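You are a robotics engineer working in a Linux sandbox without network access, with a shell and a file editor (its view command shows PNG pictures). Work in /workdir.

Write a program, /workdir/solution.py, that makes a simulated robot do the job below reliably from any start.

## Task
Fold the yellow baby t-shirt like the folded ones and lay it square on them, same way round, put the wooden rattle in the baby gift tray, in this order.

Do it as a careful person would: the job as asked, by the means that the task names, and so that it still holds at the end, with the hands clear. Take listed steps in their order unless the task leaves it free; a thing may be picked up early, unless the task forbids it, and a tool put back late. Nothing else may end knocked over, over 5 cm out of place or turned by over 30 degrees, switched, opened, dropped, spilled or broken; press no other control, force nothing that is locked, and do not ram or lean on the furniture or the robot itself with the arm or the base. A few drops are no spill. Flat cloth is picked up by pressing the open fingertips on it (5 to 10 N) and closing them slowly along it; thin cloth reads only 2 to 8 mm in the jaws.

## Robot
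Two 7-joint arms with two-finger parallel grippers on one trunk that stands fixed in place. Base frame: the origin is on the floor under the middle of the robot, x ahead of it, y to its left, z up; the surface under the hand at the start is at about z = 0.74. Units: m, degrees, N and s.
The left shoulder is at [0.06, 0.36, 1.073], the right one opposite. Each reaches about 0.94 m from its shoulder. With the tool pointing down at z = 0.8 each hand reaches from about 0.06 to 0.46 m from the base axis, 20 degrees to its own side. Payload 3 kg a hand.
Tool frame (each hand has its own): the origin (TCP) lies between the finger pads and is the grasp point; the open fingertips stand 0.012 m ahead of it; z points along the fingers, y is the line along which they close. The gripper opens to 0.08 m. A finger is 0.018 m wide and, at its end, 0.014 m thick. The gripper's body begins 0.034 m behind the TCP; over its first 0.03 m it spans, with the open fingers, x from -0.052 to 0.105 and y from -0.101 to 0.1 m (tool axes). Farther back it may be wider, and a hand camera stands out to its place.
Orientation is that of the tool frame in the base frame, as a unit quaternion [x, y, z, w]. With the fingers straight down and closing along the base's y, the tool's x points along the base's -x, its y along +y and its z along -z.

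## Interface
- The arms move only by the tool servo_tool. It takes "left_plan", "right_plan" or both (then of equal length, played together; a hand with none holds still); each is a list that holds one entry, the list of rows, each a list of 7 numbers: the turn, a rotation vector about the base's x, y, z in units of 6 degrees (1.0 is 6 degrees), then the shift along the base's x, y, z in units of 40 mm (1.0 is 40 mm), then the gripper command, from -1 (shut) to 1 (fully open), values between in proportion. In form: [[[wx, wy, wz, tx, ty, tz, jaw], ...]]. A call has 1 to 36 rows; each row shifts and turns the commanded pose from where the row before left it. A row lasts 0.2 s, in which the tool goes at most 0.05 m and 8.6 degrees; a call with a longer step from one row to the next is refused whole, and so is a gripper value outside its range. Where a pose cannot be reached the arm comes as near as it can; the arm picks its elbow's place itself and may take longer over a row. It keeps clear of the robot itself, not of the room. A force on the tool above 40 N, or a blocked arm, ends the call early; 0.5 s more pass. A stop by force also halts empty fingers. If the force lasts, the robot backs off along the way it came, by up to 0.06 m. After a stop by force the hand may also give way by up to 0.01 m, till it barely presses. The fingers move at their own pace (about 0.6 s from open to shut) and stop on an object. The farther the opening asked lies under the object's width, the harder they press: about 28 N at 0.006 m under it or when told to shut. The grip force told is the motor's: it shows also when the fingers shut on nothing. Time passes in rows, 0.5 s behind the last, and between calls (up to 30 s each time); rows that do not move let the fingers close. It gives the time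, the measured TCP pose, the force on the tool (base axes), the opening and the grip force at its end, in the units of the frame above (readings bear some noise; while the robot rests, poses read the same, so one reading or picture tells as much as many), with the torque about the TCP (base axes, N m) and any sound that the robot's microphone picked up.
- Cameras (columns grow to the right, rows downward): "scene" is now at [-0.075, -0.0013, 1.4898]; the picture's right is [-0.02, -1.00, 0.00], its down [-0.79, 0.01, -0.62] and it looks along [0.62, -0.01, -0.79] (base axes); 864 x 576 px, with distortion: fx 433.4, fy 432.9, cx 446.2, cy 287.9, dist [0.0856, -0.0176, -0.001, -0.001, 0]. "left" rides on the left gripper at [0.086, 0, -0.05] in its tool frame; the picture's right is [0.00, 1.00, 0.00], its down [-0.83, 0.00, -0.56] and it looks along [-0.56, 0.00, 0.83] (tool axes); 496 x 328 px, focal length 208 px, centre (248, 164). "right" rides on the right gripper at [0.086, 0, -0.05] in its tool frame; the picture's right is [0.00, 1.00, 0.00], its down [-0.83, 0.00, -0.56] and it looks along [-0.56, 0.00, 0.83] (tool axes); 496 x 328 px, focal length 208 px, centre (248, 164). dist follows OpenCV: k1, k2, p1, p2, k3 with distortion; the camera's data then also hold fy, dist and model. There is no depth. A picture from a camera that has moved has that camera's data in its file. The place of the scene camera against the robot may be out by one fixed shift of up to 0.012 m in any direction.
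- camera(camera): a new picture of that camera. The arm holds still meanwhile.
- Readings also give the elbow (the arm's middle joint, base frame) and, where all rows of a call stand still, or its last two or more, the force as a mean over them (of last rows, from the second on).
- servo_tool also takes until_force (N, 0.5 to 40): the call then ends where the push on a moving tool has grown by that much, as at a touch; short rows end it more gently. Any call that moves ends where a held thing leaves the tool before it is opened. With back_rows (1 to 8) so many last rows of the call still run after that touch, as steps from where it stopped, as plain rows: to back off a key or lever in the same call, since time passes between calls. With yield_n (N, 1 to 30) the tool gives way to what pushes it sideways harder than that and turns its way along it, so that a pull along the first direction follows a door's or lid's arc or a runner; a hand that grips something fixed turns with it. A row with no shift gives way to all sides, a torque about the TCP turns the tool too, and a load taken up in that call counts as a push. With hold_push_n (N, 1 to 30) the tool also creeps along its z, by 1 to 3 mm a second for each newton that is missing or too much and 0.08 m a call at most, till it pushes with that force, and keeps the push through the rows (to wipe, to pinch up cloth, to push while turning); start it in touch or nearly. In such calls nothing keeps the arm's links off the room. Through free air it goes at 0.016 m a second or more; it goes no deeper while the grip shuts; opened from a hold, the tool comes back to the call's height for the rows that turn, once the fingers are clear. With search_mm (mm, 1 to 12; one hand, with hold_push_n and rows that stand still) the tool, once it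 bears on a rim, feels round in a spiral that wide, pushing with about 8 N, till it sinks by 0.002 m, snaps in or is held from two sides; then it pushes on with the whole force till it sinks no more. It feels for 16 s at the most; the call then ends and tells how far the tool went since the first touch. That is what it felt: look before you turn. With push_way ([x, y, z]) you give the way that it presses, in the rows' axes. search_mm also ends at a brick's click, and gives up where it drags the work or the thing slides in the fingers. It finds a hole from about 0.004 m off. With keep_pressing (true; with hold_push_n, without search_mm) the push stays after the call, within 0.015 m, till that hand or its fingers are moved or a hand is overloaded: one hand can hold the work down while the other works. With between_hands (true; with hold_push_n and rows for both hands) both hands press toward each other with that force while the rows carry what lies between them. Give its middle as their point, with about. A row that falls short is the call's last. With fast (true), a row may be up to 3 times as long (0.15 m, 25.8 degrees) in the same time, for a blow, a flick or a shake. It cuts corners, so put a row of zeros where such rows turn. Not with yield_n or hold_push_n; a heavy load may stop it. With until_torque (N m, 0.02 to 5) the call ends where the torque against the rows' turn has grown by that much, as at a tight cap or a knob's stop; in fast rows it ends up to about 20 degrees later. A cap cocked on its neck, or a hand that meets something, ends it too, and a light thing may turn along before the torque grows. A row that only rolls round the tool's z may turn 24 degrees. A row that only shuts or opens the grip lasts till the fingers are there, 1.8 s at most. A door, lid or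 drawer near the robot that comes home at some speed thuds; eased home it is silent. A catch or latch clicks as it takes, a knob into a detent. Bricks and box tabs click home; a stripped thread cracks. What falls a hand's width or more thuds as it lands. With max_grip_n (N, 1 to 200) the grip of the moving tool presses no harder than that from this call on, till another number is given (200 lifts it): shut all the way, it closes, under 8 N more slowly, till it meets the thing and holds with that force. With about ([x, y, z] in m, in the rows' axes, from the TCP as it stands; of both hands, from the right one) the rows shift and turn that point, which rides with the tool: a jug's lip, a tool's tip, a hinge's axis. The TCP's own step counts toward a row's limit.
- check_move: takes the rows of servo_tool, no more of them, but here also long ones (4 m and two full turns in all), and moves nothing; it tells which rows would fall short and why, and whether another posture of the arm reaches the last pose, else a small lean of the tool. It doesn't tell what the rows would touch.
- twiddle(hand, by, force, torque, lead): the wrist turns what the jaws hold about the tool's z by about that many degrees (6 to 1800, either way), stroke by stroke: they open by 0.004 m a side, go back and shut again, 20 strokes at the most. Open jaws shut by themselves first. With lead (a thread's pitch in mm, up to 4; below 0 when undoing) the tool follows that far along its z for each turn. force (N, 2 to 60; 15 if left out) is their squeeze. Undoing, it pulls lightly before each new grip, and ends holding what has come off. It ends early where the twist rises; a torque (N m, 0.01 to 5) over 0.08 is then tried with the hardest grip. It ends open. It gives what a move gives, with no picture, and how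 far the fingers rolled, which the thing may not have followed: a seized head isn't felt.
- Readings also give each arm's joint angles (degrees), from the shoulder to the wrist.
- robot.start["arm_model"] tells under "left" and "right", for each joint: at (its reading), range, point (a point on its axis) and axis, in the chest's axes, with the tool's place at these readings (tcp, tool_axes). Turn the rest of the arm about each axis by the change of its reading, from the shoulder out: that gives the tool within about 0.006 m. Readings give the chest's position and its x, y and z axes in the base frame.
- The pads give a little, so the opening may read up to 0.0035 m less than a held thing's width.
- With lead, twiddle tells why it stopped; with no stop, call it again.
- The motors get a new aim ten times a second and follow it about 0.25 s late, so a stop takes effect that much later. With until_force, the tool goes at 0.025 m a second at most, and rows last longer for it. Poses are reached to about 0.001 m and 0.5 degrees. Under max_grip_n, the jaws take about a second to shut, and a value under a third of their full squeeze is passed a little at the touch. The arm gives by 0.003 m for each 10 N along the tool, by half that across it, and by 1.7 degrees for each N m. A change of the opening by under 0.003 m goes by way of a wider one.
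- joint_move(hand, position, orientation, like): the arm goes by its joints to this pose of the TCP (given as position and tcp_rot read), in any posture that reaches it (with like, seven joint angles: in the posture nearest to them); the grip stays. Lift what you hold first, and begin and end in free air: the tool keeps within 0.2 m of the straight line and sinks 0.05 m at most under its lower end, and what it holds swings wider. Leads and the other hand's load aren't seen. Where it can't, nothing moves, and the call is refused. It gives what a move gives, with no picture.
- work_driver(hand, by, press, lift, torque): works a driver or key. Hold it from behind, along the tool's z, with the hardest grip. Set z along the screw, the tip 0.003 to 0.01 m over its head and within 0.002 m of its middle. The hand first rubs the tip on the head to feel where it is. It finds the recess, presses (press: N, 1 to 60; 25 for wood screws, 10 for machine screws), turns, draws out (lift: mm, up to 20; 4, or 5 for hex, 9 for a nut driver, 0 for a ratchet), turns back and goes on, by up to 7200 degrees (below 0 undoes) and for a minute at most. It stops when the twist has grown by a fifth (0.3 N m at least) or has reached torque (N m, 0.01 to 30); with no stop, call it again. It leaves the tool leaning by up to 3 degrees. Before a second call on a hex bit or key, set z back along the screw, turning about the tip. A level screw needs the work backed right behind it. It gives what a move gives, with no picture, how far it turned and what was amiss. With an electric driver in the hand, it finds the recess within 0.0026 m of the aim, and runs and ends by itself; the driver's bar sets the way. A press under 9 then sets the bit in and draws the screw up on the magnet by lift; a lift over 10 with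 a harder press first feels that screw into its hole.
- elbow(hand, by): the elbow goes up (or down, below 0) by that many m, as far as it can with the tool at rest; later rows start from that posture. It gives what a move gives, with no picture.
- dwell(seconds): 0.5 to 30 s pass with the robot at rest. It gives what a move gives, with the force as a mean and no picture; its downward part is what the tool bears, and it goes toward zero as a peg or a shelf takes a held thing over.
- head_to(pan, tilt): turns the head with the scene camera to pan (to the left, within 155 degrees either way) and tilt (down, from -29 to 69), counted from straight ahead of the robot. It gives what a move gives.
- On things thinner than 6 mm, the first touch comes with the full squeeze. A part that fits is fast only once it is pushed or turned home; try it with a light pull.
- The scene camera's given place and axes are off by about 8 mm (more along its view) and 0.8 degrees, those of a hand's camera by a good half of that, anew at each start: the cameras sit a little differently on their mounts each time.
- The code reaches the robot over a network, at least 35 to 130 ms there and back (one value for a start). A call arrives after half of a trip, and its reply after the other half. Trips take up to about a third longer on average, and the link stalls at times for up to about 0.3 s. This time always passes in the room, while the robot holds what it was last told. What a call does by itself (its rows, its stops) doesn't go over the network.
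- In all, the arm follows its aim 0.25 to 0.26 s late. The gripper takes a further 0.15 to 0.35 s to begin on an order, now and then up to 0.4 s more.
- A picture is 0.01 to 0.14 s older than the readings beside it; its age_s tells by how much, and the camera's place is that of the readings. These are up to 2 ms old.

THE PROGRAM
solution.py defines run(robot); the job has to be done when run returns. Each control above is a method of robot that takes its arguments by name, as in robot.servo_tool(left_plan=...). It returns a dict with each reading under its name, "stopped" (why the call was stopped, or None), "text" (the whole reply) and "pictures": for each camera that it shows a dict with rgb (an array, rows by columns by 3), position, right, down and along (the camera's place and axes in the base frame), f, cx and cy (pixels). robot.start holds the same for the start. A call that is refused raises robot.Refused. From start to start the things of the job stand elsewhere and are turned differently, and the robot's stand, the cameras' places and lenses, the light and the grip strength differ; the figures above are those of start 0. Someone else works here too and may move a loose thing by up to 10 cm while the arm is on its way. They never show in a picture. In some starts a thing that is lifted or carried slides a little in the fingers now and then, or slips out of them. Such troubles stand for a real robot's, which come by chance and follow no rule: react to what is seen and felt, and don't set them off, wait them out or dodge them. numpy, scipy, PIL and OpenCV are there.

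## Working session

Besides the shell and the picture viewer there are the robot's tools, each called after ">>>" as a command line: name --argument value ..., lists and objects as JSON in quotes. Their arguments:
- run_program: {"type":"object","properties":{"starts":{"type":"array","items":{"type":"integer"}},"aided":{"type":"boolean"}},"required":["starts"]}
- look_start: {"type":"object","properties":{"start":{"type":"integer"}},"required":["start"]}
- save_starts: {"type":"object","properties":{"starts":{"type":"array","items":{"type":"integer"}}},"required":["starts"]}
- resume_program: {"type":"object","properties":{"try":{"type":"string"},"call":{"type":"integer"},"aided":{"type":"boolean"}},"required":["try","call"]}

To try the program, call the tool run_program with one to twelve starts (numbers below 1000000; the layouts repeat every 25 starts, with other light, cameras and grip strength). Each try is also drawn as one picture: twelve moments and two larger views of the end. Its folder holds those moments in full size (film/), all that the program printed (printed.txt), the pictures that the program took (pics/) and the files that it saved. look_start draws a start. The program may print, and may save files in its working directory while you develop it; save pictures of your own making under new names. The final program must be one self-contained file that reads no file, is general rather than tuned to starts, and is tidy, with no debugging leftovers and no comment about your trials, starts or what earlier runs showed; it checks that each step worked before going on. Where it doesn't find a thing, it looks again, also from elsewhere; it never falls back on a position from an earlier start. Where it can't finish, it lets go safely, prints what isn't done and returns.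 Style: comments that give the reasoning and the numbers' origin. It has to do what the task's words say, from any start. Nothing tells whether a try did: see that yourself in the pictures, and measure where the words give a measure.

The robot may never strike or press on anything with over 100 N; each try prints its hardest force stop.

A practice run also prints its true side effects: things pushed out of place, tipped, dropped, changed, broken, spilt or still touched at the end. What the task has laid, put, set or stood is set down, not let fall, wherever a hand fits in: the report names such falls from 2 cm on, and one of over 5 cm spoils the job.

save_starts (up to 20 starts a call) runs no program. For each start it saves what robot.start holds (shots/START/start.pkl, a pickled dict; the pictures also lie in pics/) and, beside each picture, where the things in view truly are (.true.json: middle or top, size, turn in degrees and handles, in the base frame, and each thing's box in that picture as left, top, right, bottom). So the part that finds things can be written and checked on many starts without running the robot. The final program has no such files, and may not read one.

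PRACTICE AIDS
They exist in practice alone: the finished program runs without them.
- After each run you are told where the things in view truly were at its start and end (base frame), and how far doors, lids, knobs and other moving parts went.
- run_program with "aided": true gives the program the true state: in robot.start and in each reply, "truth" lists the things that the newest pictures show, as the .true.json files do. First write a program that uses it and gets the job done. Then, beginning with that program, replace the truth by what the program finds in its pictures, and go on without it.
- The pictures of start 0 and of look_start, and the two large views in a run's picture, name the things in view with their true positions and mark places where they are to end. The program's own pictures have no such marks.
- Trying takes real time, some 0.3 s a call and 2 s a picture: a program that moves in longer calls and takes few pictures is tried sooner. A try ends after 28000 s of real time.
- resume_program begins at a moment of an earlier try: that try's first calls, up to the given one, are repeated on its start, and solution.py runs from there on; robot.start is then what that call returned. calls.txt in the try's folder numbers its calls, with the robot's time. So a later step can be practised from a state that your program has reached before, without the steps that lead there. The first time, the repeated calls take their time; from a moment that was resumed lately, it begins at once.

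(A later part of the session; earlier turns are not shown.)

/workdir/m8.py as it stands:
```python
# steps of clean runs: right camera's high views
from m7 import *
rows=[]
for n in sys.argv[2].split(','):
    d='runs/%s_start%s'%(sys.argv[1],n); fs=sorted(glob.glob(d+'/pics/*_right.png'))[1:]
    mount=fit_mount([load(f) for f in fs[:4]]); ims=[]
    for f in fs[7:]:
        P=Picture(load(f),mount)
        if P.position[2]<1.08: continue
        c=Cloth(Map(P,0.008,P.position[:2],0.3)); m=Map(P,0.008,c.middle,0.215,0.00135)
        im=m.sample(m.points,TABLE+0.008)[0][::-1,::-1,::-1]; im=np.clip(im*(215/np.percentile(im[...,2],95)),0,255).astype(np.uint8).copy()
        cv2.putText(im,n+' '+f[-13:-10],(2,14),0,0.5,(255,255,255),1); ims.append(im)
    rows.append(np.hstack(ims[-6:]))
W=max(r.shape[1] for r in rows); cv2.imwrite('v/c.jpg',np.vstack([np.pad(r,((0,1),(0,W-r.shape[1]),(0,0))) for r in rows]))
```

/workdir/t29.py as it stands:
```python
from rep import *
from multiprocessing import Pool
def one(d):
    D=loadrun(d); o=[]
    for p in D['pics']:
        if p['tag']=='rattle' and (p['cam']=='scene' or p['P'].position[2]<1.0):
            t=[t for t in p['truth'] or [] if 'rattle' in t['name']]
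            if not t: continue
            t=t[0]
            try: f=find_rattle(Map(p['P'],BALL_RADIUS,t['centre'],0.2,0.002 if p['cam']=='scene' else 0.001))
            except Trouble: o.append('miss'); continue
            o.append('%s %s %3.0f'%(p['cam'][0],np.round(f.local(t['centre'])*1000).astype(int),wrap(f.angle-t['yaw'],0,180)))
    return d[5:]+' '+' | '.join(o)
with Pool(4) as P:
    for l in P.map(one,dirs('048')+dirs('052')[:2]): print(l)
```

>>> run_program --starts '[16,41,23,48,303,26,43,44,46,47]' --aided true

```text
start 16: the program ran to its end; ended at 421 s after 202 calls; force stops 0; side effects: none; picture: runs/054_start16/film.png
truly, at the start (base frame, m): yellow baby t-shirt middle [0.478, -0.203, 0.761], its own corners (two of the hem, then the upper outer ends) [[0.406, -0.273, 0.742], [0.458, -0.265, 0.761], [0.559, -0.294, 0.743], [0.453, -0.106, 0.741]], the middle of its top edge [0.56, -0.243, 0.748], 27% lying open; wooden rattle middle [0.83, -0.116, 0.76], turned -175.0 degrees; tray top [0.52, 0.071, 0.745], turned -88.0 degrees; folded baby t-shirt middle [0.575, 0.071, 0.775], turned -88.0 degrees; folded baby t-shirt middle [0.577, 0.072, 0.755], turned -89.0 degrees; short lavender rose middle [0.574, 0.312, 0.754], turned 0.0 degrees; long lavender rose middle [0.696, 0.268, 0.754], turned 180.0 degrees; baby gift tray middle [0.52, 0.071, 0.751], turned -88.0 degrees; long lavender rose middle [0.696, 0.357, 0.754], turned 180.0 degrees; short lavender rose middle [0.574, 0.402, 0.754], turned 0.0 degrees; handle peg middle [0.565, -0.631, 0.771], turned -90.0 degrees
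truly, at the end (base frame, m): yellow baby t-shirt middle [0.568, 0.069, 0.798], its own corners (two of the hem, then the upper outer ends) [[0.634, 0.122, 0.791], [0.653, 0.026, 0.795], [0.592, 0.061, 0.801], [0.603, 0.065, 0.792]], the middle of its top edge [0.66, 0.029, 0.797], 28% lying open; wooden rattle middle [0.395, 0.05, 0.765], turned -89.0 degrees; tray top [0.52, 0.071, 0.745], turned -88.0 degrees; eight-sided vase middle [0.55, 0.64, 0.84], turned -68.0 degrees; handle peg middle [0.565, -0.631, 0.771], turned -90.0 degrees; stem grid middle [0.392, 0.64, 0.774], turned -68.0 degrees; handle peg middle [0.565, -0.679, 0.771], turned -90.0 degrees; long lavender rose middle [0.696, 0.357, 0.754], turned 180.0 degrees; peg block middle [0.565, -0.655, 0.757], turned -90.0 degrees; short lavender rose middle [0.575, 0.522, 0.754], turned 0.0 degrees; short lavender rose middle [0.574, 0.462, 0.754], turned 0.0 degrees; short lavender rose middle [0.574, 0.402, 0.754], turned 0.0 degrees; long lavender rose middle [0.696, 0.268, 0.754], turned 180.0 degrees; short divider middle [0.675, -0.655, 0.768], turned 0.0 degrees; short lavender rose middle [0.574, 0.312, 0.754], turned 0.0 degrees; long divider middle [0.75, -0.619, 0.768], turned 0.0 degrees

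start 41: the program ran to its end; ended at 290 s after 137 calls; force stops 0; side effects: none; picture: runs/054_start41/film.png
truly, at the start (base frame, m): yellow baby t-shirt middle [0.478, -0.202, 0.761], its own corners (two of the hem, then the upper outer ends) [[0.406, -0.273, 0.742], [0.458, -0.265, 0.761], [0.559, -0.294, 0.743], [0.453, -0.106, 0.741]], the middle of its top edge [0.56, -0.243, 0.748], 27% lying open; wooden rattle middle [0.83, -0.115, 0.76], turned -175.0 degrees; tray top [0.52, 0.071, 0.745], turned -88.0 degrees; folded baby t-shirt middle [0.575, 0.071, 0.775], turned -88.0 degrees; folded baby t-shirt middle [0.577, 0.072, 0.755], turned -89.0 degrees; long lavender rose middle [0.696, 0.268, 0.754], turned 180.0 degrees; short lavender rose middle [0.574, 0.312, 0.754], turned 0.0 degrees; baby gift tray middle [0.52, 0.071, 0.751], turned -88.0 degrees; long lavender rose middle [0.696, 0.357, 0.754], turned 180.0 degrees; handle peg middle [0.565, -0.631, 0.771], turned -90.0 degrees; short lavender rose middle [0.574, 0.402, 0.754], turned 0.0 degrees; peg block middle [0.565, -0.655, 0.757], turned -90.0 degrees; handle peg middle [0.565, -0.679, 0.771], turned -90.0 degrees; short lavender rose middle [0.574, 0.462, 0.754], turned 0.0 degrees
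truly, at the end (base frame, m): yellow baby t-shirt middle [0.568, 0.069, 0.798], its own corners (two of the hem, then the upper outer ends) [[0.645, 0.125, 0.791], [0.651, 0.03, 0.795], [0.596, 0.114, 0.804], [0.603, 0.034, 0.796]], the middle of its top edge [0.656, 0.059, 0.791], 27% lying open; wooden rattle middle [0.396, 0.056, 0.765], turned -88.0 degrees; tray top [0.52, 0.071, 0.745], turned -88.0 degrees; eight-sided vase middle [0.55, 0.64, 0.84], turned -67.0 degrees; handle peg middle [0.565, -0.631, 0.771], turned -90.0 degrees; stem grid middle [0.392, 0.64, 0.774], turned -67.0 degrees; handle peg middle [0.565, -0.679, 0.771], turned -90.0 degrees; long lavender rose middle [0.696, 0.357, 0.754], turned 180.0 degrees; peg block middle [0.565, -0.655, 0.757], turned -90.0 degrees; short lavender rose middle [0.574, 0.522, 0.754], turned 0.0 degrees; short lavender rose middle [0.574, 0.462, 0.754], turned 0.0 degrees; short lavender rose middle [0.574, 0.402, 0.754], turned 0.0 degrees; long lavender rose middle [0.696, 0.268, 0.754], turned 180.0 degrees; short divider middle [0.675, -0.655, 0.768], turned 0.0 degrees; short lavender rose middle [0.574, 0.312, 0.754], turned 0.0 degrees; long divider middle [0.75, -0.619, 0.768], turned 0.0 degrees

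start 23: the program ran to its end; ended at 298 s after 138 calls; force stops 0; side effects: none; picture: runs/054_start23/film.png
truly, at the start (base frame, m): yellow baby t-shirt middle [0.581, -0.119, 0.761], its own corners (two of the hem, then the upper outer ends) [[0.535, -0.208, 0.742], [0.582, -0.185, 0.761], [0.687, -0.181, 0.743], [0.528, -0.035, 0.741]], the middle of its top edge [0.672, -0.133, 0.748], 26% lying open; wooden rattle middle [0.822, 0.124, 0.76], turned 143.0 degrees; tray top [0.526, 0.13, 0.745], turned -92.0 degrees; folded baby t-shirt middle [0.581, 0.127, 0.775], turned -91.0 degrees; folded baby t-shirt middle [0.581, 0.126, 0.755], turned -92.0 degrees; baby gift tray middle [0.526, 0.13, 0.751], turned -92.0 degrees; long lavender rose middle [0.696, 0.368, 0.754], turned 180.0 degrees; short lavender rose middle [0.574, 0.412, 0.754], turned 0.0 degrees; long lavender rose middle [0.696, 0.457, 0.754], turned 180.0 degrees; short lavender rose middle [0.574, 0.502, 0.754], turned 0.0 degrees; handle peg middle [0.565, -0.531, 0.771], turned -90.0 degrees; peg block middle [0.565, -0.555, 0.757], turned -90.0 degrees
truly, at the end (base frame, m): yellow baby t-shirt middle [0.588, 0.127, 0.798], its own corners (two of the hem, then the upper outer ends) [[0.662, 0.202, 0.783], [0.65, 0.092, 0.787], [0.633, 0.16, 0.808], [0.659, 0.128, 0.786]], the middle of its top edge [0.669, 0.093, 0.784], 28% lying open; wooden rattle middle [0.401, 0.148, 0.765], turned 89.0 degrees; tray top [0.526, 0.13, 0.745], turned -92.0 degrees; handle peg middle [0.565, -0.531, 0.771], turned -90.0 degrees; handle peg middle [0.565, -0.579, 0.771], turned -90.0 degrees; long lavender rose middle [0.696, 0.457, 0.754], turned 180.0 degrees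; peg block middle [0.565, -0.555, 0.757], turned -90.0 degrees; long lavender rose middle [0.696, 0.368, 0.754], turned 180.0 degrees; eight-sided vase middle [0.55, 0.74, 0.84], turned -68.0 degrees; short divider middle [0.675, -0.555, 0.768], turned 0.0 degrees; short lavender rose middle [0.574, 0.502, 0.754], turned 0.0 degrees; short lavender rose middle [0.575, 0.562, 0.754], turned 0.0 degrees; short lavender rose middle [0.574, 0.412, 0.754], turned 0.0 degrees; stem grid middle [0.392, 0.74, 0.774], turned -68.0 degrees; short lavender rose middle [0.575, 0.622, 0.754], turned 0.0 degrees; long divider middle [0.75, -0.519, 0.768], turned 0.0 degrees

start 48: the program ran to its end; ended at 306 s after 152 calls; force stops 0; side effects: none; picture: runs/054_start48/film.png
truly, at the start (base frame, m): yellow baby t-shirt middle [0.581, -0.119, 0.761], its own corners (two of the hem, then the upper outer ends) [[0.535, -0.208, 0.742], [0.582, -0.185, 0.761], [0.687, -0.181, 0.743], [0.528, -0.035, 0.741]], the middle of its top edge [0.672, -0.133, 0.748], 26% lying open; wooden rattle middle [0.822, 0.124, 0.76], turned 143.0 degrees; tray top [0.526, 0.13, 0.745], turned -92.0 degrees; folded baby t-shirt middle [0.581, 0.127, 0.775], turned -91.0 degrees; long lavender rose middle [0.696, 0.368, 0.754], turned 180.0 degrees; folded baby t-shirt middle [0.581, 0.126, 0.755], turned -92.0 degrees; handle peg middle [0.565, -0.531, 0.771], turned -90.0 degrees; baby gift tray middle [0.526, 0.13, 0.751], turned -92.0 degrees; peg block middle [0.565, -0.555, 0.757], turned -90.0 degrees; short divider middle [0.675, -0.555, 0.768], turned 0.0 degrees; long divider middle [0.75, -0.519, 0.768], turned 0.0 degrees; handle peg middle [0.565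, -0.579, 0.771], turned -90.0 degrees; long lavender rose middle [0.696, 0.457, 0.754], turned 180.0 degrees; short lavender rose middle [0.574, 0.412, 0.754], turned 0.0 degrees; divider stand middle [0.75, -0.555, 0.749], turned 0.0 degrees; short divider middle [0.75, -0.591, 0.768], turned 0.0 degrees
truly, at the end (base frame, m): yellow baby t-shirt middle [0.573, 0.131, 0.799], its own corners (two of the hem, then the upper outer ends) [[0.642, 0.161, 0.79], [0.639, 0.09, 0.793], [0.604, 0.189, 0.802], [0.611, 0.095, 0.797]], the middle of its top edge [0.666, 0.127, 0.787], 27% lying open; wooden rattle middle [0.4, 0.146, 0.765], turned 89.0 degrees; tray top [0.526, 0.13, 0.745], turned -92.0 degrees; handle peg middle [0.565, -0.531, 0.771], turned -90.0 degrees; handle peg middle [0.565, -0.579, 0.771], turned -90.0 degrees; long lavender rose middle [0.696, 0.457, 0.754], turned 180.0 degrees; peg block middle [0.565, -0.555, 0.757], turned -90.0 degrees; long lavender rose middle [0.696, 0.368, 0.754], turned 180.0 degrees; eight-sided vase middle [0.55, 0.74, 0.84], turned -68.0 degrees; short divider middle [0.675, -0.555, 0.768], turned 0.0 degrees; short lavender rose middle [0.574, 0.502, 0.754], turned 0.0 degrees; short lavender rose middle [0.575, 0.562, 0.754], turned 0.0 degrees; short lavender rose middle [0.574, 0.412, 0.754], turned 0.0 degrees; stem grid middle [0.392, 0.74, 0.774], turned -68.0 degrees; short lavender rose middle [0.575, 0.622, 0.754], turned 0.0 degrees; long divider middle [0.75, -0.519, 0.768], turned 0.0 degrees

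start 303: the program ran to its end; ended at 279 s after 136 calls; force stops 0; side effects: none; picture: runs/054_start303/film.png
truly, at the start (base frame, m): yellow baby t-shirt middle [0.539, -0.177, 0.761], its own corners (two of the hem, then the upper outer ends) [[0.479, -0.258, 0.742], [0.529, -0.241, 0.761], [0.634, -0.255, 0.743], [0.499, -0.085, 0.741]], the middle of its top edge [0.626, -0.204, 0.748], 27% lying open; wooden rattle middle [0.826, 0.136, 0.76], turned 147.0 degrees; tray top [0.482, 0.084, 0.745], turned -96.0 degrees; long lavender rose middle [0.696, 0.268, 0.754], turned 180.0 degrees; short lavender rose middle [0.574, 0.312, 0.754], turned 0.0 degrees; folded baby t-shirt middle [0.536, 0.077, 0.775], turned -95.0 degrees; long lavender rose middle [0.696, 0.357, 0.754], turned 180.0 degrees; folded baby t-shirt middle [0.536, 0.073, 0.755], turned -96.0 degrees; short lavender rose middle [0.574, 0.402, 0.754], turned 0.0 degrees; baby gift tray middle [0.482, 0.084, 0.751], turned -96.0 degrees; short lavender rose middle [0.574, 0.462, 0.754], turned 0.0 degrees; short lavender rose middle [0.575, 0.522, 0.754], turned 0.0 degrees; handle peg middle [0.565, -0.631, 0.771], turned -90.0 degrees; long divider middle [0.75, -0.619, 0.768], turned 0.0 degrees; short divider middle [0.675, -0.655, 0.768], turned 0.0 degrees; peg block middle [0.565, -0.655, 0.757], turned -90.0 degrees
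truly, at the end (base frame, m): yellow baby t-shirt middle [0.533, 0.076, 0.799], its own corners (two of the hem, then the upper outer ends) [[0.605, 0.121, 0.788], [0.589, 0.017, 0.786], [0.575, 0.114, 0.813], [0.575, 0.037, 0.799]], the middle of its top edge [0.625, 0.059, 0.785], 28% lying open; wooden rattle middle [0.359, 0.109, 0.765], turned 85.0 degrees; tray top [0.482, 0.084, 0.745], turned -96.0 degrees; eight-sided vase middle [0.55, 0.64, 0.84], turned -68.0 degrees; handle peg middle [0.565, -0.631, 0.771], turned -90.0 degrees; stem grid middle [0.392, 0.64, 0.774], turned -68.0 degrees; long lavender rose middle [0.696, 0.357, 0.754], turned 180.0 degrees; handle peg middle [0.565, -0.679, 0.771], turned -90.0 degrees; peg block middle [0.565, -0.655, 0.757], turned -90.0 degrees; short lavender rose middle [0.575, 0.522, 0.754], turned 0.0 degrees; short lavender rose middle [0.574, 0.462, 0.754], turned 0.0 degrees; short lavender rose middle [0.574, 0.402, 0.754], turned 0.0 degrees; long lavender rose middle [0.696, 0.268, 0.754], turned 180.0 degrees; short divider middle [0.675, -0.655, 0.768], turned 0.0 degrees; short lavender rose middle [0.574, 0.312, 0.754], turned 0.0 degrees; long divider middle [0.75, -0.619, 0.768], turned 0.0 degrees

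start 26: the program ran to its end; ended at 357 s after 164 calls; force stops 0; side effects: none; picture: runs/054_start26/film.png
truly, at the start (base frame, m): yellow baby t-shirt middle [0.587, -0.08, 0.761], its own corners (two of the hem, then the upper outer ends) [[0.524, -0.158, 0.742], [0.575, -0.144, 0.761], [0.679, -0.161, 0.743], [0.551, 0.013, 0.741]], the middle of its top edge [0.673, -0.111, 0.748], 27% lying open; wooden rattle middle [0.831, 0.087, 0.76], turned 116.0 degrees; tray top [0.583, 0.189, 0.745], turned -97.0 degrees; folded baby t-shirt middle [0.637, 0.181, 0.775], turned -96.0 degrees; long lavender rose middle [0.796, 0.368, 0.754], turned 180.0 degrees; folded baby t-shirt middle [0.637, 0.176, 0.755], turned -97.0 degrees; baby gift tray middle [0.583, 0.189, 0.751], turned -97.0 degrees; long lavender rose middle [0.796, 0.457, 0.754], turned 180.0 degrees; short lavender rose middle [0.674, 0.412, 0.754], turned 0.0 degrees; short lavender rose middle [0.674, 0.502, 0.754], turned 0.0 degrees; handle peg middle [0.665, -0.531, 0.771], turned -90.0 degrees; short lavender rose middle [0.675, 0.562, 0.754], turned 0.0 degrees; peg block middle [0.665, -0.555, 0.757], turned -90.0 degrees; handle peg middle [0.665, -0.579, 0.771], turned -90.0 degrees
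truly, at the end (base frame, m): yellow baby t-shirt middle [0.628, 0.175, 0.799], its own corners (two of the hem, then the upper outer ends) [[0.723, 0.197, 0.796], [0.691, 0.11, 0.796], [0.66, 0.221, 0.806], [0.642, 0.129, 0.798]], the middle of its top edge [0.715, 0.152, 0.795], 26% lying open; wooden rattle middle [0.457, 0.222, 0.765], turned 83.0 degrees; tray top [0.583, 0.189, 0.745], turned -97.0 degrees; handle peg middle [0.665, -0.531, 0.771], turned -90.0 degrees; handle peg middle [0.665, -0.579, 0.771], turned -90.0 degrees; long lavender rose middle [0.796, 0.457, 0.754], turned 180.0 degrees; peg block middle [0.665, -0.555, 0.757], turned -90.0 degrees; stem grid middle [0.492, 0.74, 0.774], turned -68.0 degrees; long lavender rose middle [0.796, 0.368, 0.754], turned 180.0 degrees; eight-sided vase middle [0.65, 0.74, 0.84], turned -68.0 degrees; short lavender rose middle [0.674, 0.502, 0.754], turned 0.0 degrees; short divider middle [0.775, -0.555, 0.768], turned 0.0 degrees; short lavender rose middle [0.675, 0.562, 0.754], turned 0.0 degrees; short lavender rose middle [0.674, 0.412, 0.754], turned 0.0 degrees; short lavender rose middle [0.675, 0.622, 0.754], turned 0.0 degrees; baby gift tray middle [0.583, 0.189, 0.751], turned -97.0 degrees

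start 43: the program ran to its end; ended at 302 s after 144 calls; force stops 0; side effects: none; picture: runs/054_start43/film.png
truly, at the start (base frame, m): yellow baby t-shirt middle [0.426, -0.135, 0.761], its own corners (two of the hem, then the upper outer ends) [[0.343, -0.191, 0.742], [0.396, -0.193, 0.761], [0.49, -0.241, 0.743], [0.42, -0.036, 0.741]], the middle of its top edge [0.5, -0.19, 0.748], 27% lying open; wooden rattle middle [0.814, 0.113, 0.76], turned 22.0 degrees; tray top [0.445, 0.075, 0.745], turned -93.0 degrees; short lavender rose middle [0.524, 0.362, 0.754], turned 0.0 degrees; long lavender rose middle [0.646, 0.318, 0.754], turned 180.0 degrees; short lavender rose middle [0.524, 0.452, 0.754], turned 0.0 degrees; long lavender rose middle [0.646, 0.407, 0.754], turned 180.0 degrees; folded baby t-shirt middle [0.499, 0.071, 0.775], turned -93.0 degrees; folded baby t-shirt middle [0.499, 0.068, 0.755], turned -94.0 degrees; short lavender rose middle [0.525, 0.512, 0.754], turned 0.0 degrees; handle peg middle [0.515, -0.581, 0.771], turned -90.0 degrees; baby gift tray middle [0.445, 0.075, 0.751], turned -93.0 degrees; long divider middle [0.7, -0.569, 0.768], turned 0.0 degrees; peg block middle [0.515, -0.605, 0.757], turned -90.0 degrees; short divider middle [0.625, -0.605, 0.768], turned 0.0 degrees; short lavender rose middle [0.525, 0.572, 0.754], turned 0.0 degrees
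truly, at the end (base frame, m): yellow baby t-shirt middle [0.495, 0.067, 0.798], its own corners (two of the hem, then the upper outer ends) [[0.561, 0.146, 0.797], [0.559, 0.028, 0.792], [0.565, 0.08, 0.786], [0.54, 0.073, 0.791]], the middle of its top edge [0.591, 0.048, 0.784], 30% lying open; wooden rattle middle [0.319, 0.078, 0.765], turned -92.0 degrees; tray top [0.445, 0.075, 0.745], turned -93.0 degrees; handle peg middle [0.515, -0.581, 0.771], turned -90.0 degrees; eight-sided vase middle [0.5, 0.69, 0.84], turned -68.0 degrees; handle peg middle [0.515, -0.629, 0.771], turned -90.0 degrees; long lavender rose middle [0.646, 0.407, 0.754], turned 180.0 degrees; peg block middle [0.515, -0.605, 0.757], turned -90.0 degrees; short lavender rose middle [0.525, 0.512, 0.754], turned 0.0 degrees; short lavender rose middle [0.524, 0.452, 0.754], turned 0.0 degrees; short lavender rose middle [0.525, 0.572, 0.754], turned 0.0 degrees; short divider middle [0.625, -0.605, 0.768], turned 0.0 degrees; long lavender rose middle [0.646, 0.318, 0.754], turned 180.0 degrees; stem grid middle [0.342, 0.69, 0.774], turned -68.0 degrees; short lavender rose middle [0.524, 0.362, 0.754], turned 0.0 degrees; long divider middle [0.7, -0.569, 0.768], turned 0.0 degrees

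start 44: the program ran to its end; ended at 301 s after 143 calls; force stops 0; side effects: none; picture: runs/054_start44/film.png
truly, at the start (base frame, m): yellow baby t-shirt middle [0.584, -0.189, 0.761], its own corners (two of the hem, then the upper outer ends) [[0.522, -0.268, 0.742], [0.573, -0.253, 0.761], [0.677, -0.269, 0.743], [0.547, -0.096, 0.741]], the middle of its top edge [0.671, -0.218, 0.748], 26% lying open; wooden rattle middle [0.814, 0.085, 0.76], turned -175.0 degrees; tray top [0.504, 0.13, 0.745], turned -103.0 degrees; folded baby t-shirt middle [0.557, 0.116, 0.775], turned -103.0 degrees; long lavender rose middle [0.696, 0.318, 0.754], turned 180.0 degrees; folded baby t-shirt middle [0.556, 0.108, 0.755], turned -104.0 degrees; baby gift tray middle [0.504, 0.13, 0.751], turned -103.0 degrees; short lavender rose middle [0.574, 0.362, 0.754], turned 0.0 degrees; long lavender rose middle [0.696, 0.407, 0.754], turned 180.0 degrees; short lavender rose middle [0.574, 0.452, 0.754], turned 0.0 degrees; short lavender rose middle [0.575, 0.512, 0.754], turned 0.0 degrees; handle peg middle [0.565, -0.581, 0.771], turned -90.0 degrees
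truly, at the end (base frame, m): yellow baby t-shirt middle [0.549, 0.119, 0.798], its own corners (two of the hem, then the upper outer ends) [[0.644, 0.146, 0.794], [0.605, 0.037, 0.796], [0.586, 0.141, 0.803], [0.578, 0.083, 0.796]], the middle of its top edge [0.63, 0.093, 0.788], 27% lying open; wooden rattle middle [0.383, 0.172, 0.765], turned 77.0 degrees; tray top [0.504, 0.13, 0.745], turned -103.0 degrees; handle peg middle [0.565, -0.581, 0.771], turned -90.0 degrees; eight-sided vase middle [0.55, 0.69, 0.84], turned -68.0 degrees; handle peg middle [0.565, -0.629, 0.771], turned -90.0 degrees; long lavender rose middle [0.696, 0.407, 0.754], turned 180.0 degrees; peg block middle [0.565, -0.605, 0.757], turned -90.0 degrees; stem grid middle [0.392, 0.69, 0.774], turned -68.0 degrees; long lavender rose middle [0.696, 0.318, 0.754], turned 180.0 degrees; short lavender rose middle [0.575, 0.512, 0.754], turned 0.0 degrees; short lavender rose middle [0.574, 0.452, 0.754], turned 0.0 degrees; short lavender rose middle [0.575, 0.572, 0.754], turned 0.0 degrees; short divider middle [0.675, -0.605, 0.768], turned 0.0 degrees; short lavender rose middle [0.574, 0.362, 0.754], turned 0.0 degrees; long divider middle [0.75, -0.569, 0.768], turned 0.0 degrees

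start 46: the program ran to its end; ended at 311 s after 148 calls; force stops 0; side effects: none; picture: runs/054_start46/film.png
truly, at the start (base frame, m): yellow baby t-shirt middle [0.435, -0.192, 0.761], its own corners (two of the hem, then the upper outer ends) [[0.377, -0.274, 0.742], [0.427, -0.257, 0.761], [0.532, -0.267, 0.743], [0.393, -0.101, 0.741]], the middle of its top edge [0.523, -0.217, 0.748], 27% lying open; wooden rattle middle [0.728, 0.015, 0.76], turned 70.0 degrees; tray top [0.475, 0.033, 0.745], turned -84.0 degrees; folded baby t-shirt middle [0.53, 0.037, 0.775], turned -84.0 degrees; folded baby t-shirt middle [0.532, 0.04, 0.755], turned -85.0 degrees; baby gift tray middle [0.475, 0.033, 0.751], turned -84.0 degrees; long lavender rose middle [0.646, 0.218, 0.754], turned 180.0 degrees; short lavender rose middle [0.524, 0.262, 0.754], turned 0.0 degrees; long lavender rose middle [0.646, 0.307, 0.754], turned 180.0 degrees; short lavender rose middle [0.524, 0.352, 0.754], turned 0.0 degrees; handle peg middle [0.515, -0.681, 0.771], turned -90.0 degrees; long divider middle [0.7, -0.669, 0.768], turned 0.0 degrees
truly, at the end (base frame, m): yellow baby t-shirt middle [0.522, 0.032, 0.799], its own corners (two of the hem, then the upper outer ends) [[0.572, 0.087, 0.793], [0.585, -0.014, 0.786], [0.57, 0.067, 0.798], [0.56, 0.005, 0.798]], the middle of its top edge [0.623, 0.029, 0.786], 31% lying open; wooden rattle middle [0.35, 0.031, 0.765], turned 96.0 degrees; eight-sided vase middle [0.5, 0.59, 0.84], turned -68.0 degrees; stem grid middle [0.342, 0.59, 0.774], turned -68.0 degrees; handle peg middle [0.515, -0.681, 0.771], turned -90.0 degrees; short lavender rose middle [0.524, 0.472, 0.754], turned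 0.0 degrees; short lavender rose middle [0.524, 0.412, 0.754], turned 0.0 degrees; long lavender rose middle [0.646, 0.307, 0.754], turned 180.0 degrees; handle peg middle [0.515, -0.729, 0.771], turned -90.0 degrees; peg block middle [0.515, -0.705, 0.757], turned -90.0 degrees; short lavender rose middle [0.524, 0.352, 0.754], turned 0.0 degrees; bow collar middle [0.68, 0.59, 0.755], turned 90.0 degrees; short divider middle [0.625, -0.705, 0.768], turned 0.0 degrees; long lavender rose middle [0.646, 0.218, 0.754], turned 180.0 degrees; short lavender rose middle [0.524, 0.262, 0.754], turned 0.0 degrees; long divider middle [0.7, -0.669, 0.768], turned 0.0 degrees

start 47: the program ran to its end; ended at 316 s after 153 calls; force stops 0; side effects: none; picture: runs/054_start47/film.png
truly, at the start (base frame, m): yellow baby t-shirt middle [0.503, -0.175, 0.761], its own corners (two of the hem, then the upper outer ends) [[0.422, -0.233, 0.742], [0.474, -0.234, 0.761], [0.57, -0.279, 0.743], [0.495, -0.076, 0.741]], the middle of its top edge [0.578, -0.228, 0.748], 27% lying open; wooden rattle middle [0.733, 0.011, 0.76], turned 42.0 degrees; tray top [0.453, 0.135, 0.745], turned -78.0 degrees; folded baby t-shirt middle [0.507, 0.145, 0.775], turned -78.0 degrees; folded baby t-shirt middle [0.509, 0.151, 0.755], turned -79.0 degrees; baby gift tray middle [0.453, 0.135, 0.751], turned -78.0 degrees; long lavender rose middle [0.646, 0.318, 0.754], turned 180.0 degrees; handle peg middle [0.515, -0.581, 0.771], turned -90.0 degrees; short lavender rose middle [0.524, 0.362, 0.754], turned 0.0 degrees; long lavender rose middle [0.646, 0.407, 0.754], turned 180.0 degrees; peg block middle [0.515, -0.605, 0.757], turned -90.0 degrees; handle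 peg middle [0.515, -0.629, 0.771], turned -90.0 degrees; short divider middle [0.625, -0.605, 0.768], turned 0.0 degrees; short lavender rose middle [0.524, 0.452, 0.754], turned 0.0 degrees; long divider middle [0.7, -0.569, 0.768], turned 0.0 degrees
truly, at the end (base frame, m): yellow baby t-shirt middle [0.5, 0.143, 0.8], its own corners (two of the hem, then the upper outer ends) [[0.57, 0.184, 0.792], [0.578, 0.124, 0.795], [0.52, 0.198, 0.81], [0.541, 0.107, 0.802]], the middle of its top edge [0.582, 0.162, 0.788], 26% lying open; wooden rattle middle [0.331, 0.108, 0.765], turned -79.0 degrees; tray top [0.453, 0.135, 0.745], turned -78.0 degrees; handle peg middle [0.515, -0.581, 0.771], turned -90.0 degrees; eight-sided vase middle [0.5, 0.69, 0.84], turned -68.0 degrees; handle peg middle [0.515, -0.629, 0.771], turned -90.0 degrees; long lavender rose middle [0.646, 0.407, 0.754], turned 180.0 degrees; peg block middle [0.515, -0.605, 0.757], turned -90.0 degrees; short lavender rose middle [0.525, 0.512, 0.754], turned 0.0 degrees; short lavender rose middle [0.524, 0.452, 0.754], turned 0.0 degrees; short lavender rose middle [0.525, 0.572, 0.754], turned 0.0 degrees; long lavender rose middle [0.646, 0.318, 0.754], turned 180.0 degrees; short divider middle [0.625, -0.605, 0.768], turned 0.0 degrees; stem grid middle [0.342, 0.69, 0.774], turned -68.0 degrees; short lavender rose middle [0.524, 0.362, 0.754], turned 0.0 degrees; long divider middle [0.7, -0.569, 0.768], turned 0.0 degrees
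```

```bash
cd /workdir; grep -H "TROUBLE\|Error" runs/054_*/log.txt; python3 t29.py > /dev/null; sed -i "s/dirs('048')+dirs('052')\[:2\]/dirs(sys.argv[1])/" t29.py; python3 t29.py 054; python3 t30.py 054; python3 m7.py 054
```

```text
054_start16 s [-6  5]   1 | r [23 -3]   0 | r [20 -2]   0
054_start23 s [ 17 -14]  -1 | l [28  0]  -1 | l [26 -1]   0
054_start26 s [ 25 -18]   2 | l [24  0]  -1 | l [21 -1]  -2
054_start41 s [0 1]   2 | r [23  0]   0 | r [27  0]   0
054_start43 s [48 -7]  -1 | l [33  0]   0 | l [33  0]  -1
054_start44 s [1 0]   1 | l [28  0]   0 | l [24  0]   0
054_start46 s [ 37 -14]  -1 | l [28  0]   0 | l [27  0]   0
054_start47 s [43 -8]  -2 | l [33  2]  -1 | l [33  2]   0
054_start48 s [ 14 -12]  -1 | l [27  0]  -1 | l [26 -1]   0
054_start303 s [ 14 -10]  -1 | l [27  0]   0 | l [24  0]   0
054_start16 R(38,290,62) R(-4,334,59) L(1,341,52) out 20
054_start23 R(-6,338,69) L(-4,343,73) out 22
054_start26 R(40,285,55) R(-15,330,68) L(-5,346,73) out 13
054_start41 R(-10,342,56) L(-5,343,57) out 10
054_start43 R(-6,336,68) L(5,346,70) out 22
054_start44 R(1,334,67) L(-8,346,60) out 17
054_start46 R(-6,340,60) L(0,343,66) out 17
054_start47 R(40,294,60) R(-8,335,60) L(-3,344,68) out 5
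054_start48 R(40,288,64) R(-9,330,64) L(-9,343,51) out 10
054_start303 R(3,340,66) L(-11,347,61) out 14
054_start16 out 20 d[ 1 -1] a2 size [180 172] cover 0.98 flower [-29 -23]
054_start23 out 22 d[11 -6] a-6 size [181 188] cover 0.93 flower [-18 -14]
054_start26 out 13 d[ 2 -9] a-4 size [185 162] cover 0.93 flower [-34  -8]
054_start41 out 10 d[ 1 -1] a0 size [178 169] cover 0.99 flower [-33  -5]
054_start43 out 22 d[ 4 -7] a-3 size [190 194] cover 0.98 flower [-23  -9]
054_start44 out 17 d[-1  2] a-1 size [174 185] cover 0.98 flower [-34   2]
054_start46 out 17 d[ 2 -5] a2 size [189 180] cover 1.00 flower [-25  -9]
054_start47 out 5 d[0 2] a0 size [174 155] cover 0.95 flower [-31   3]
054_start48 out 10 d[1 4] a4 size [184 166] cover 0.96 flower [-27   0]
054_start303 out 14 d[ 7 -2] a0 size [184 172] cover 0.96 flower [-22  -4]
```

View /workdir/v/c.jpg

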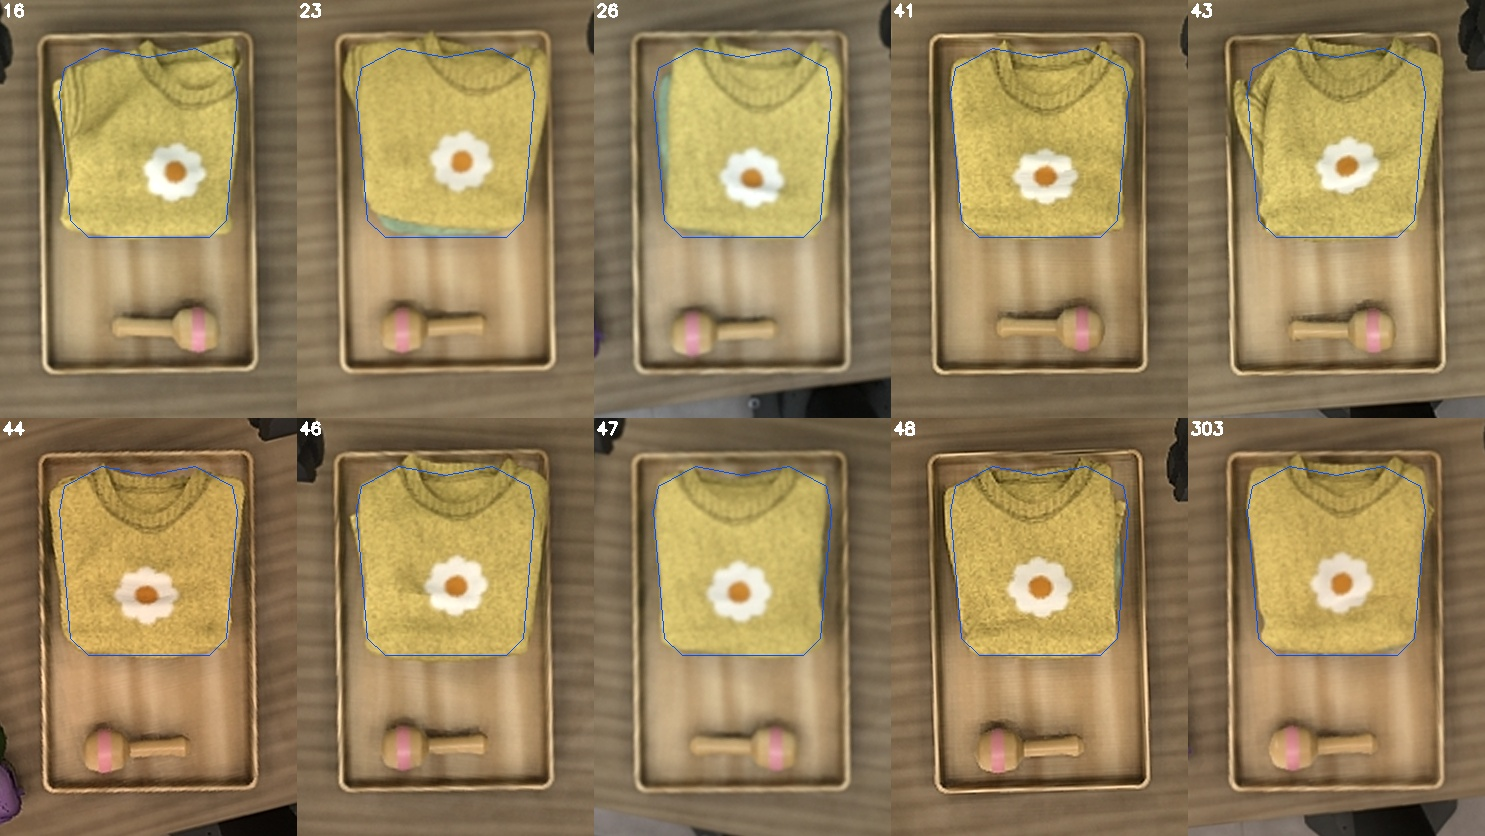

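```bash
cd /workdir && sed -i 's/rows.append(np.hstack(ims\[-6:\]))/rows+=[np.hstack(ims[k:k+6]) for k in range(0,len(ims),6)]/' m8.py; python3 m8.py 054 16,23,43; for s in 16 23 43; do grep "pinched\|^>\|short" runs/054_start$s/log.txt | cut -c1-70 | tr '\n' ';'; echo; done
```

```text
> 0 survey;> 24 open_up;> 28 spread;  pinched 34 ('l', 0.7551, 0.0051, 8.0) ('r', 0.7552, 0.0043, 7.1);> 44 turn_over F(0.757,-0.238,-159.0);  pinched 50 ('l', 0.7554, 0.0035, 7.3) ('r', 0.754, 0.0054, 7.6);  sleeve short 59 -1 ;> 59 brush_out F(0.500,-0.480,-46.9);  sleeve short 66 -1 ;> 66 turn_over F(0.374,-0.410,29.9);  pinched 72 ('l', 0.7553, 0.0036, 7.3) ('r', 0.7542, 0.0044, 8.8);  sleeve short 81 -1 ;> 81 brush_out F(0.523,-0.492,-41.2);  sleeve short 86 -1 ;> 86 turn_over F(0.374,-0.404,29.0);  pinched 92 ('l', 0.7552, 0.005, 7.5) ('r', 0.7542, 0.0061, 5.8);  sleeve short 101 -1 ;> 101 brush_out F(0.492,-0.477,-47.9);> 106 fold_side F(0.347,-0.357,19.5);  sleeve short 106 -1 fold_side;> 106 turn_in F(0.347,-0.357,19.5) F(0.498,-0.473,137.8);  pinched 112 ('r', 0.7574, 0.0049, 13.4);> 118 turn_in F(0.352,-0.370,22.3) F(0.656,-0.349,112.0);  pinched 123 ('r', 0.7542, 0.0043, 7.8);> 128 fold_side F(0.352,-0.368,22.3);> 128 turn_in F(0.352,-0.368,22.3) F(0.387,-0.170,262.1);  pinched 133 ('r', 0.7544, 0.0018, 10.6);> 138 fold_up F(0.347,-0.349,19.6);  pinched 147 ('l', 0.7572, 0.004, 12.8) ('r', 0.7575, 0.0068, 12.7);> 155 carry F(0.343,-0.350,20.8);  pinched 175 ('l', 0.7599, 0.0074, 13.3) ('r', 0.7598, 0.008, 12.7);> 186 rattle;
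> 0 survey;> 24 open_up;> 28 spread;  pinched 34 ('l', 0.7551, 0.004, 8.4) ('r', 0.7552, 0.0043, 7.2);> 44 turn_over F(0.757,-0.212,-169.3);  pinched 50 ('l', 0.7555, 0.0044, 5.8) ('r', 0.754, 0.0052, 6.4);> 59 fold_side F(0.341,-0.242,3.9);> 59 turn_in F(0.341,-0.242,3.9) F(0.460,-0.406,120.7);  pinched 64 ('r', 0.7542, 0.0046, 6.8);> 70 fold_side F(0.343,-0.245,6.0);> 70 turn_in F(0.343,-0.245,6.0) F(0.435,-0.063,244.5);  pinched 75 ('r', 0.7542, 0.0034, 12.5);> 80 fold_up F(0.343,-0.236,3.9);  pinched 89 ('l', 0.758, 0.0038, 17.0) ('r', 0.7578, 0.0039, 15.8);> 98 carry F(0.335,-0.242,6.3);  pinched 112 ('l', 0.7601, 0.005, 13.3) ('r', 0.7604, 0.0077, 13.2);> 123 rattle;
> 0 survey;> 24 open_up;> 28 spread;  pinched 34 ('l', 0.756, 0.0037, 8.0) ('r', 0.755, 0.0044, 8.4);> 44 turn_over F(0.772,-0.251,-161.6);  pinched 51 ('l', 0.7554, 0.005, 10.8) ('r', 0.7541, 0.0033, 11.8);> 60 fold_side F(0.352,-0.334,16.4);> 60 turn_in F(0.352,-0.334,16.4) F(0.505,-0.469,136.4);  pinched 65 ('r', 0.7541, 0.0037, 8.0);> 71 fold_side F(0.356,-0.334,17.8);> 71 turn_in F(0.356,-0.334,17.8) F(0.410,-0.134,258.5);  pinched 76 ('r', 0.7544, 0.002, 8.8);> 81 fold_up F(0.356,-0.335,19.7);  pinched 89 ('l', 0.7579, 0.0049, 8.4) ('r', 0.7578, 0.0043, 6.2);> 97 carry F(0.352,-0.335,19.6);  pinched 117 ('l', 0.7606, 0.0071, 11.0) ('r', 0.76, 0.0063, 12.5);> 128 rattle;
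```

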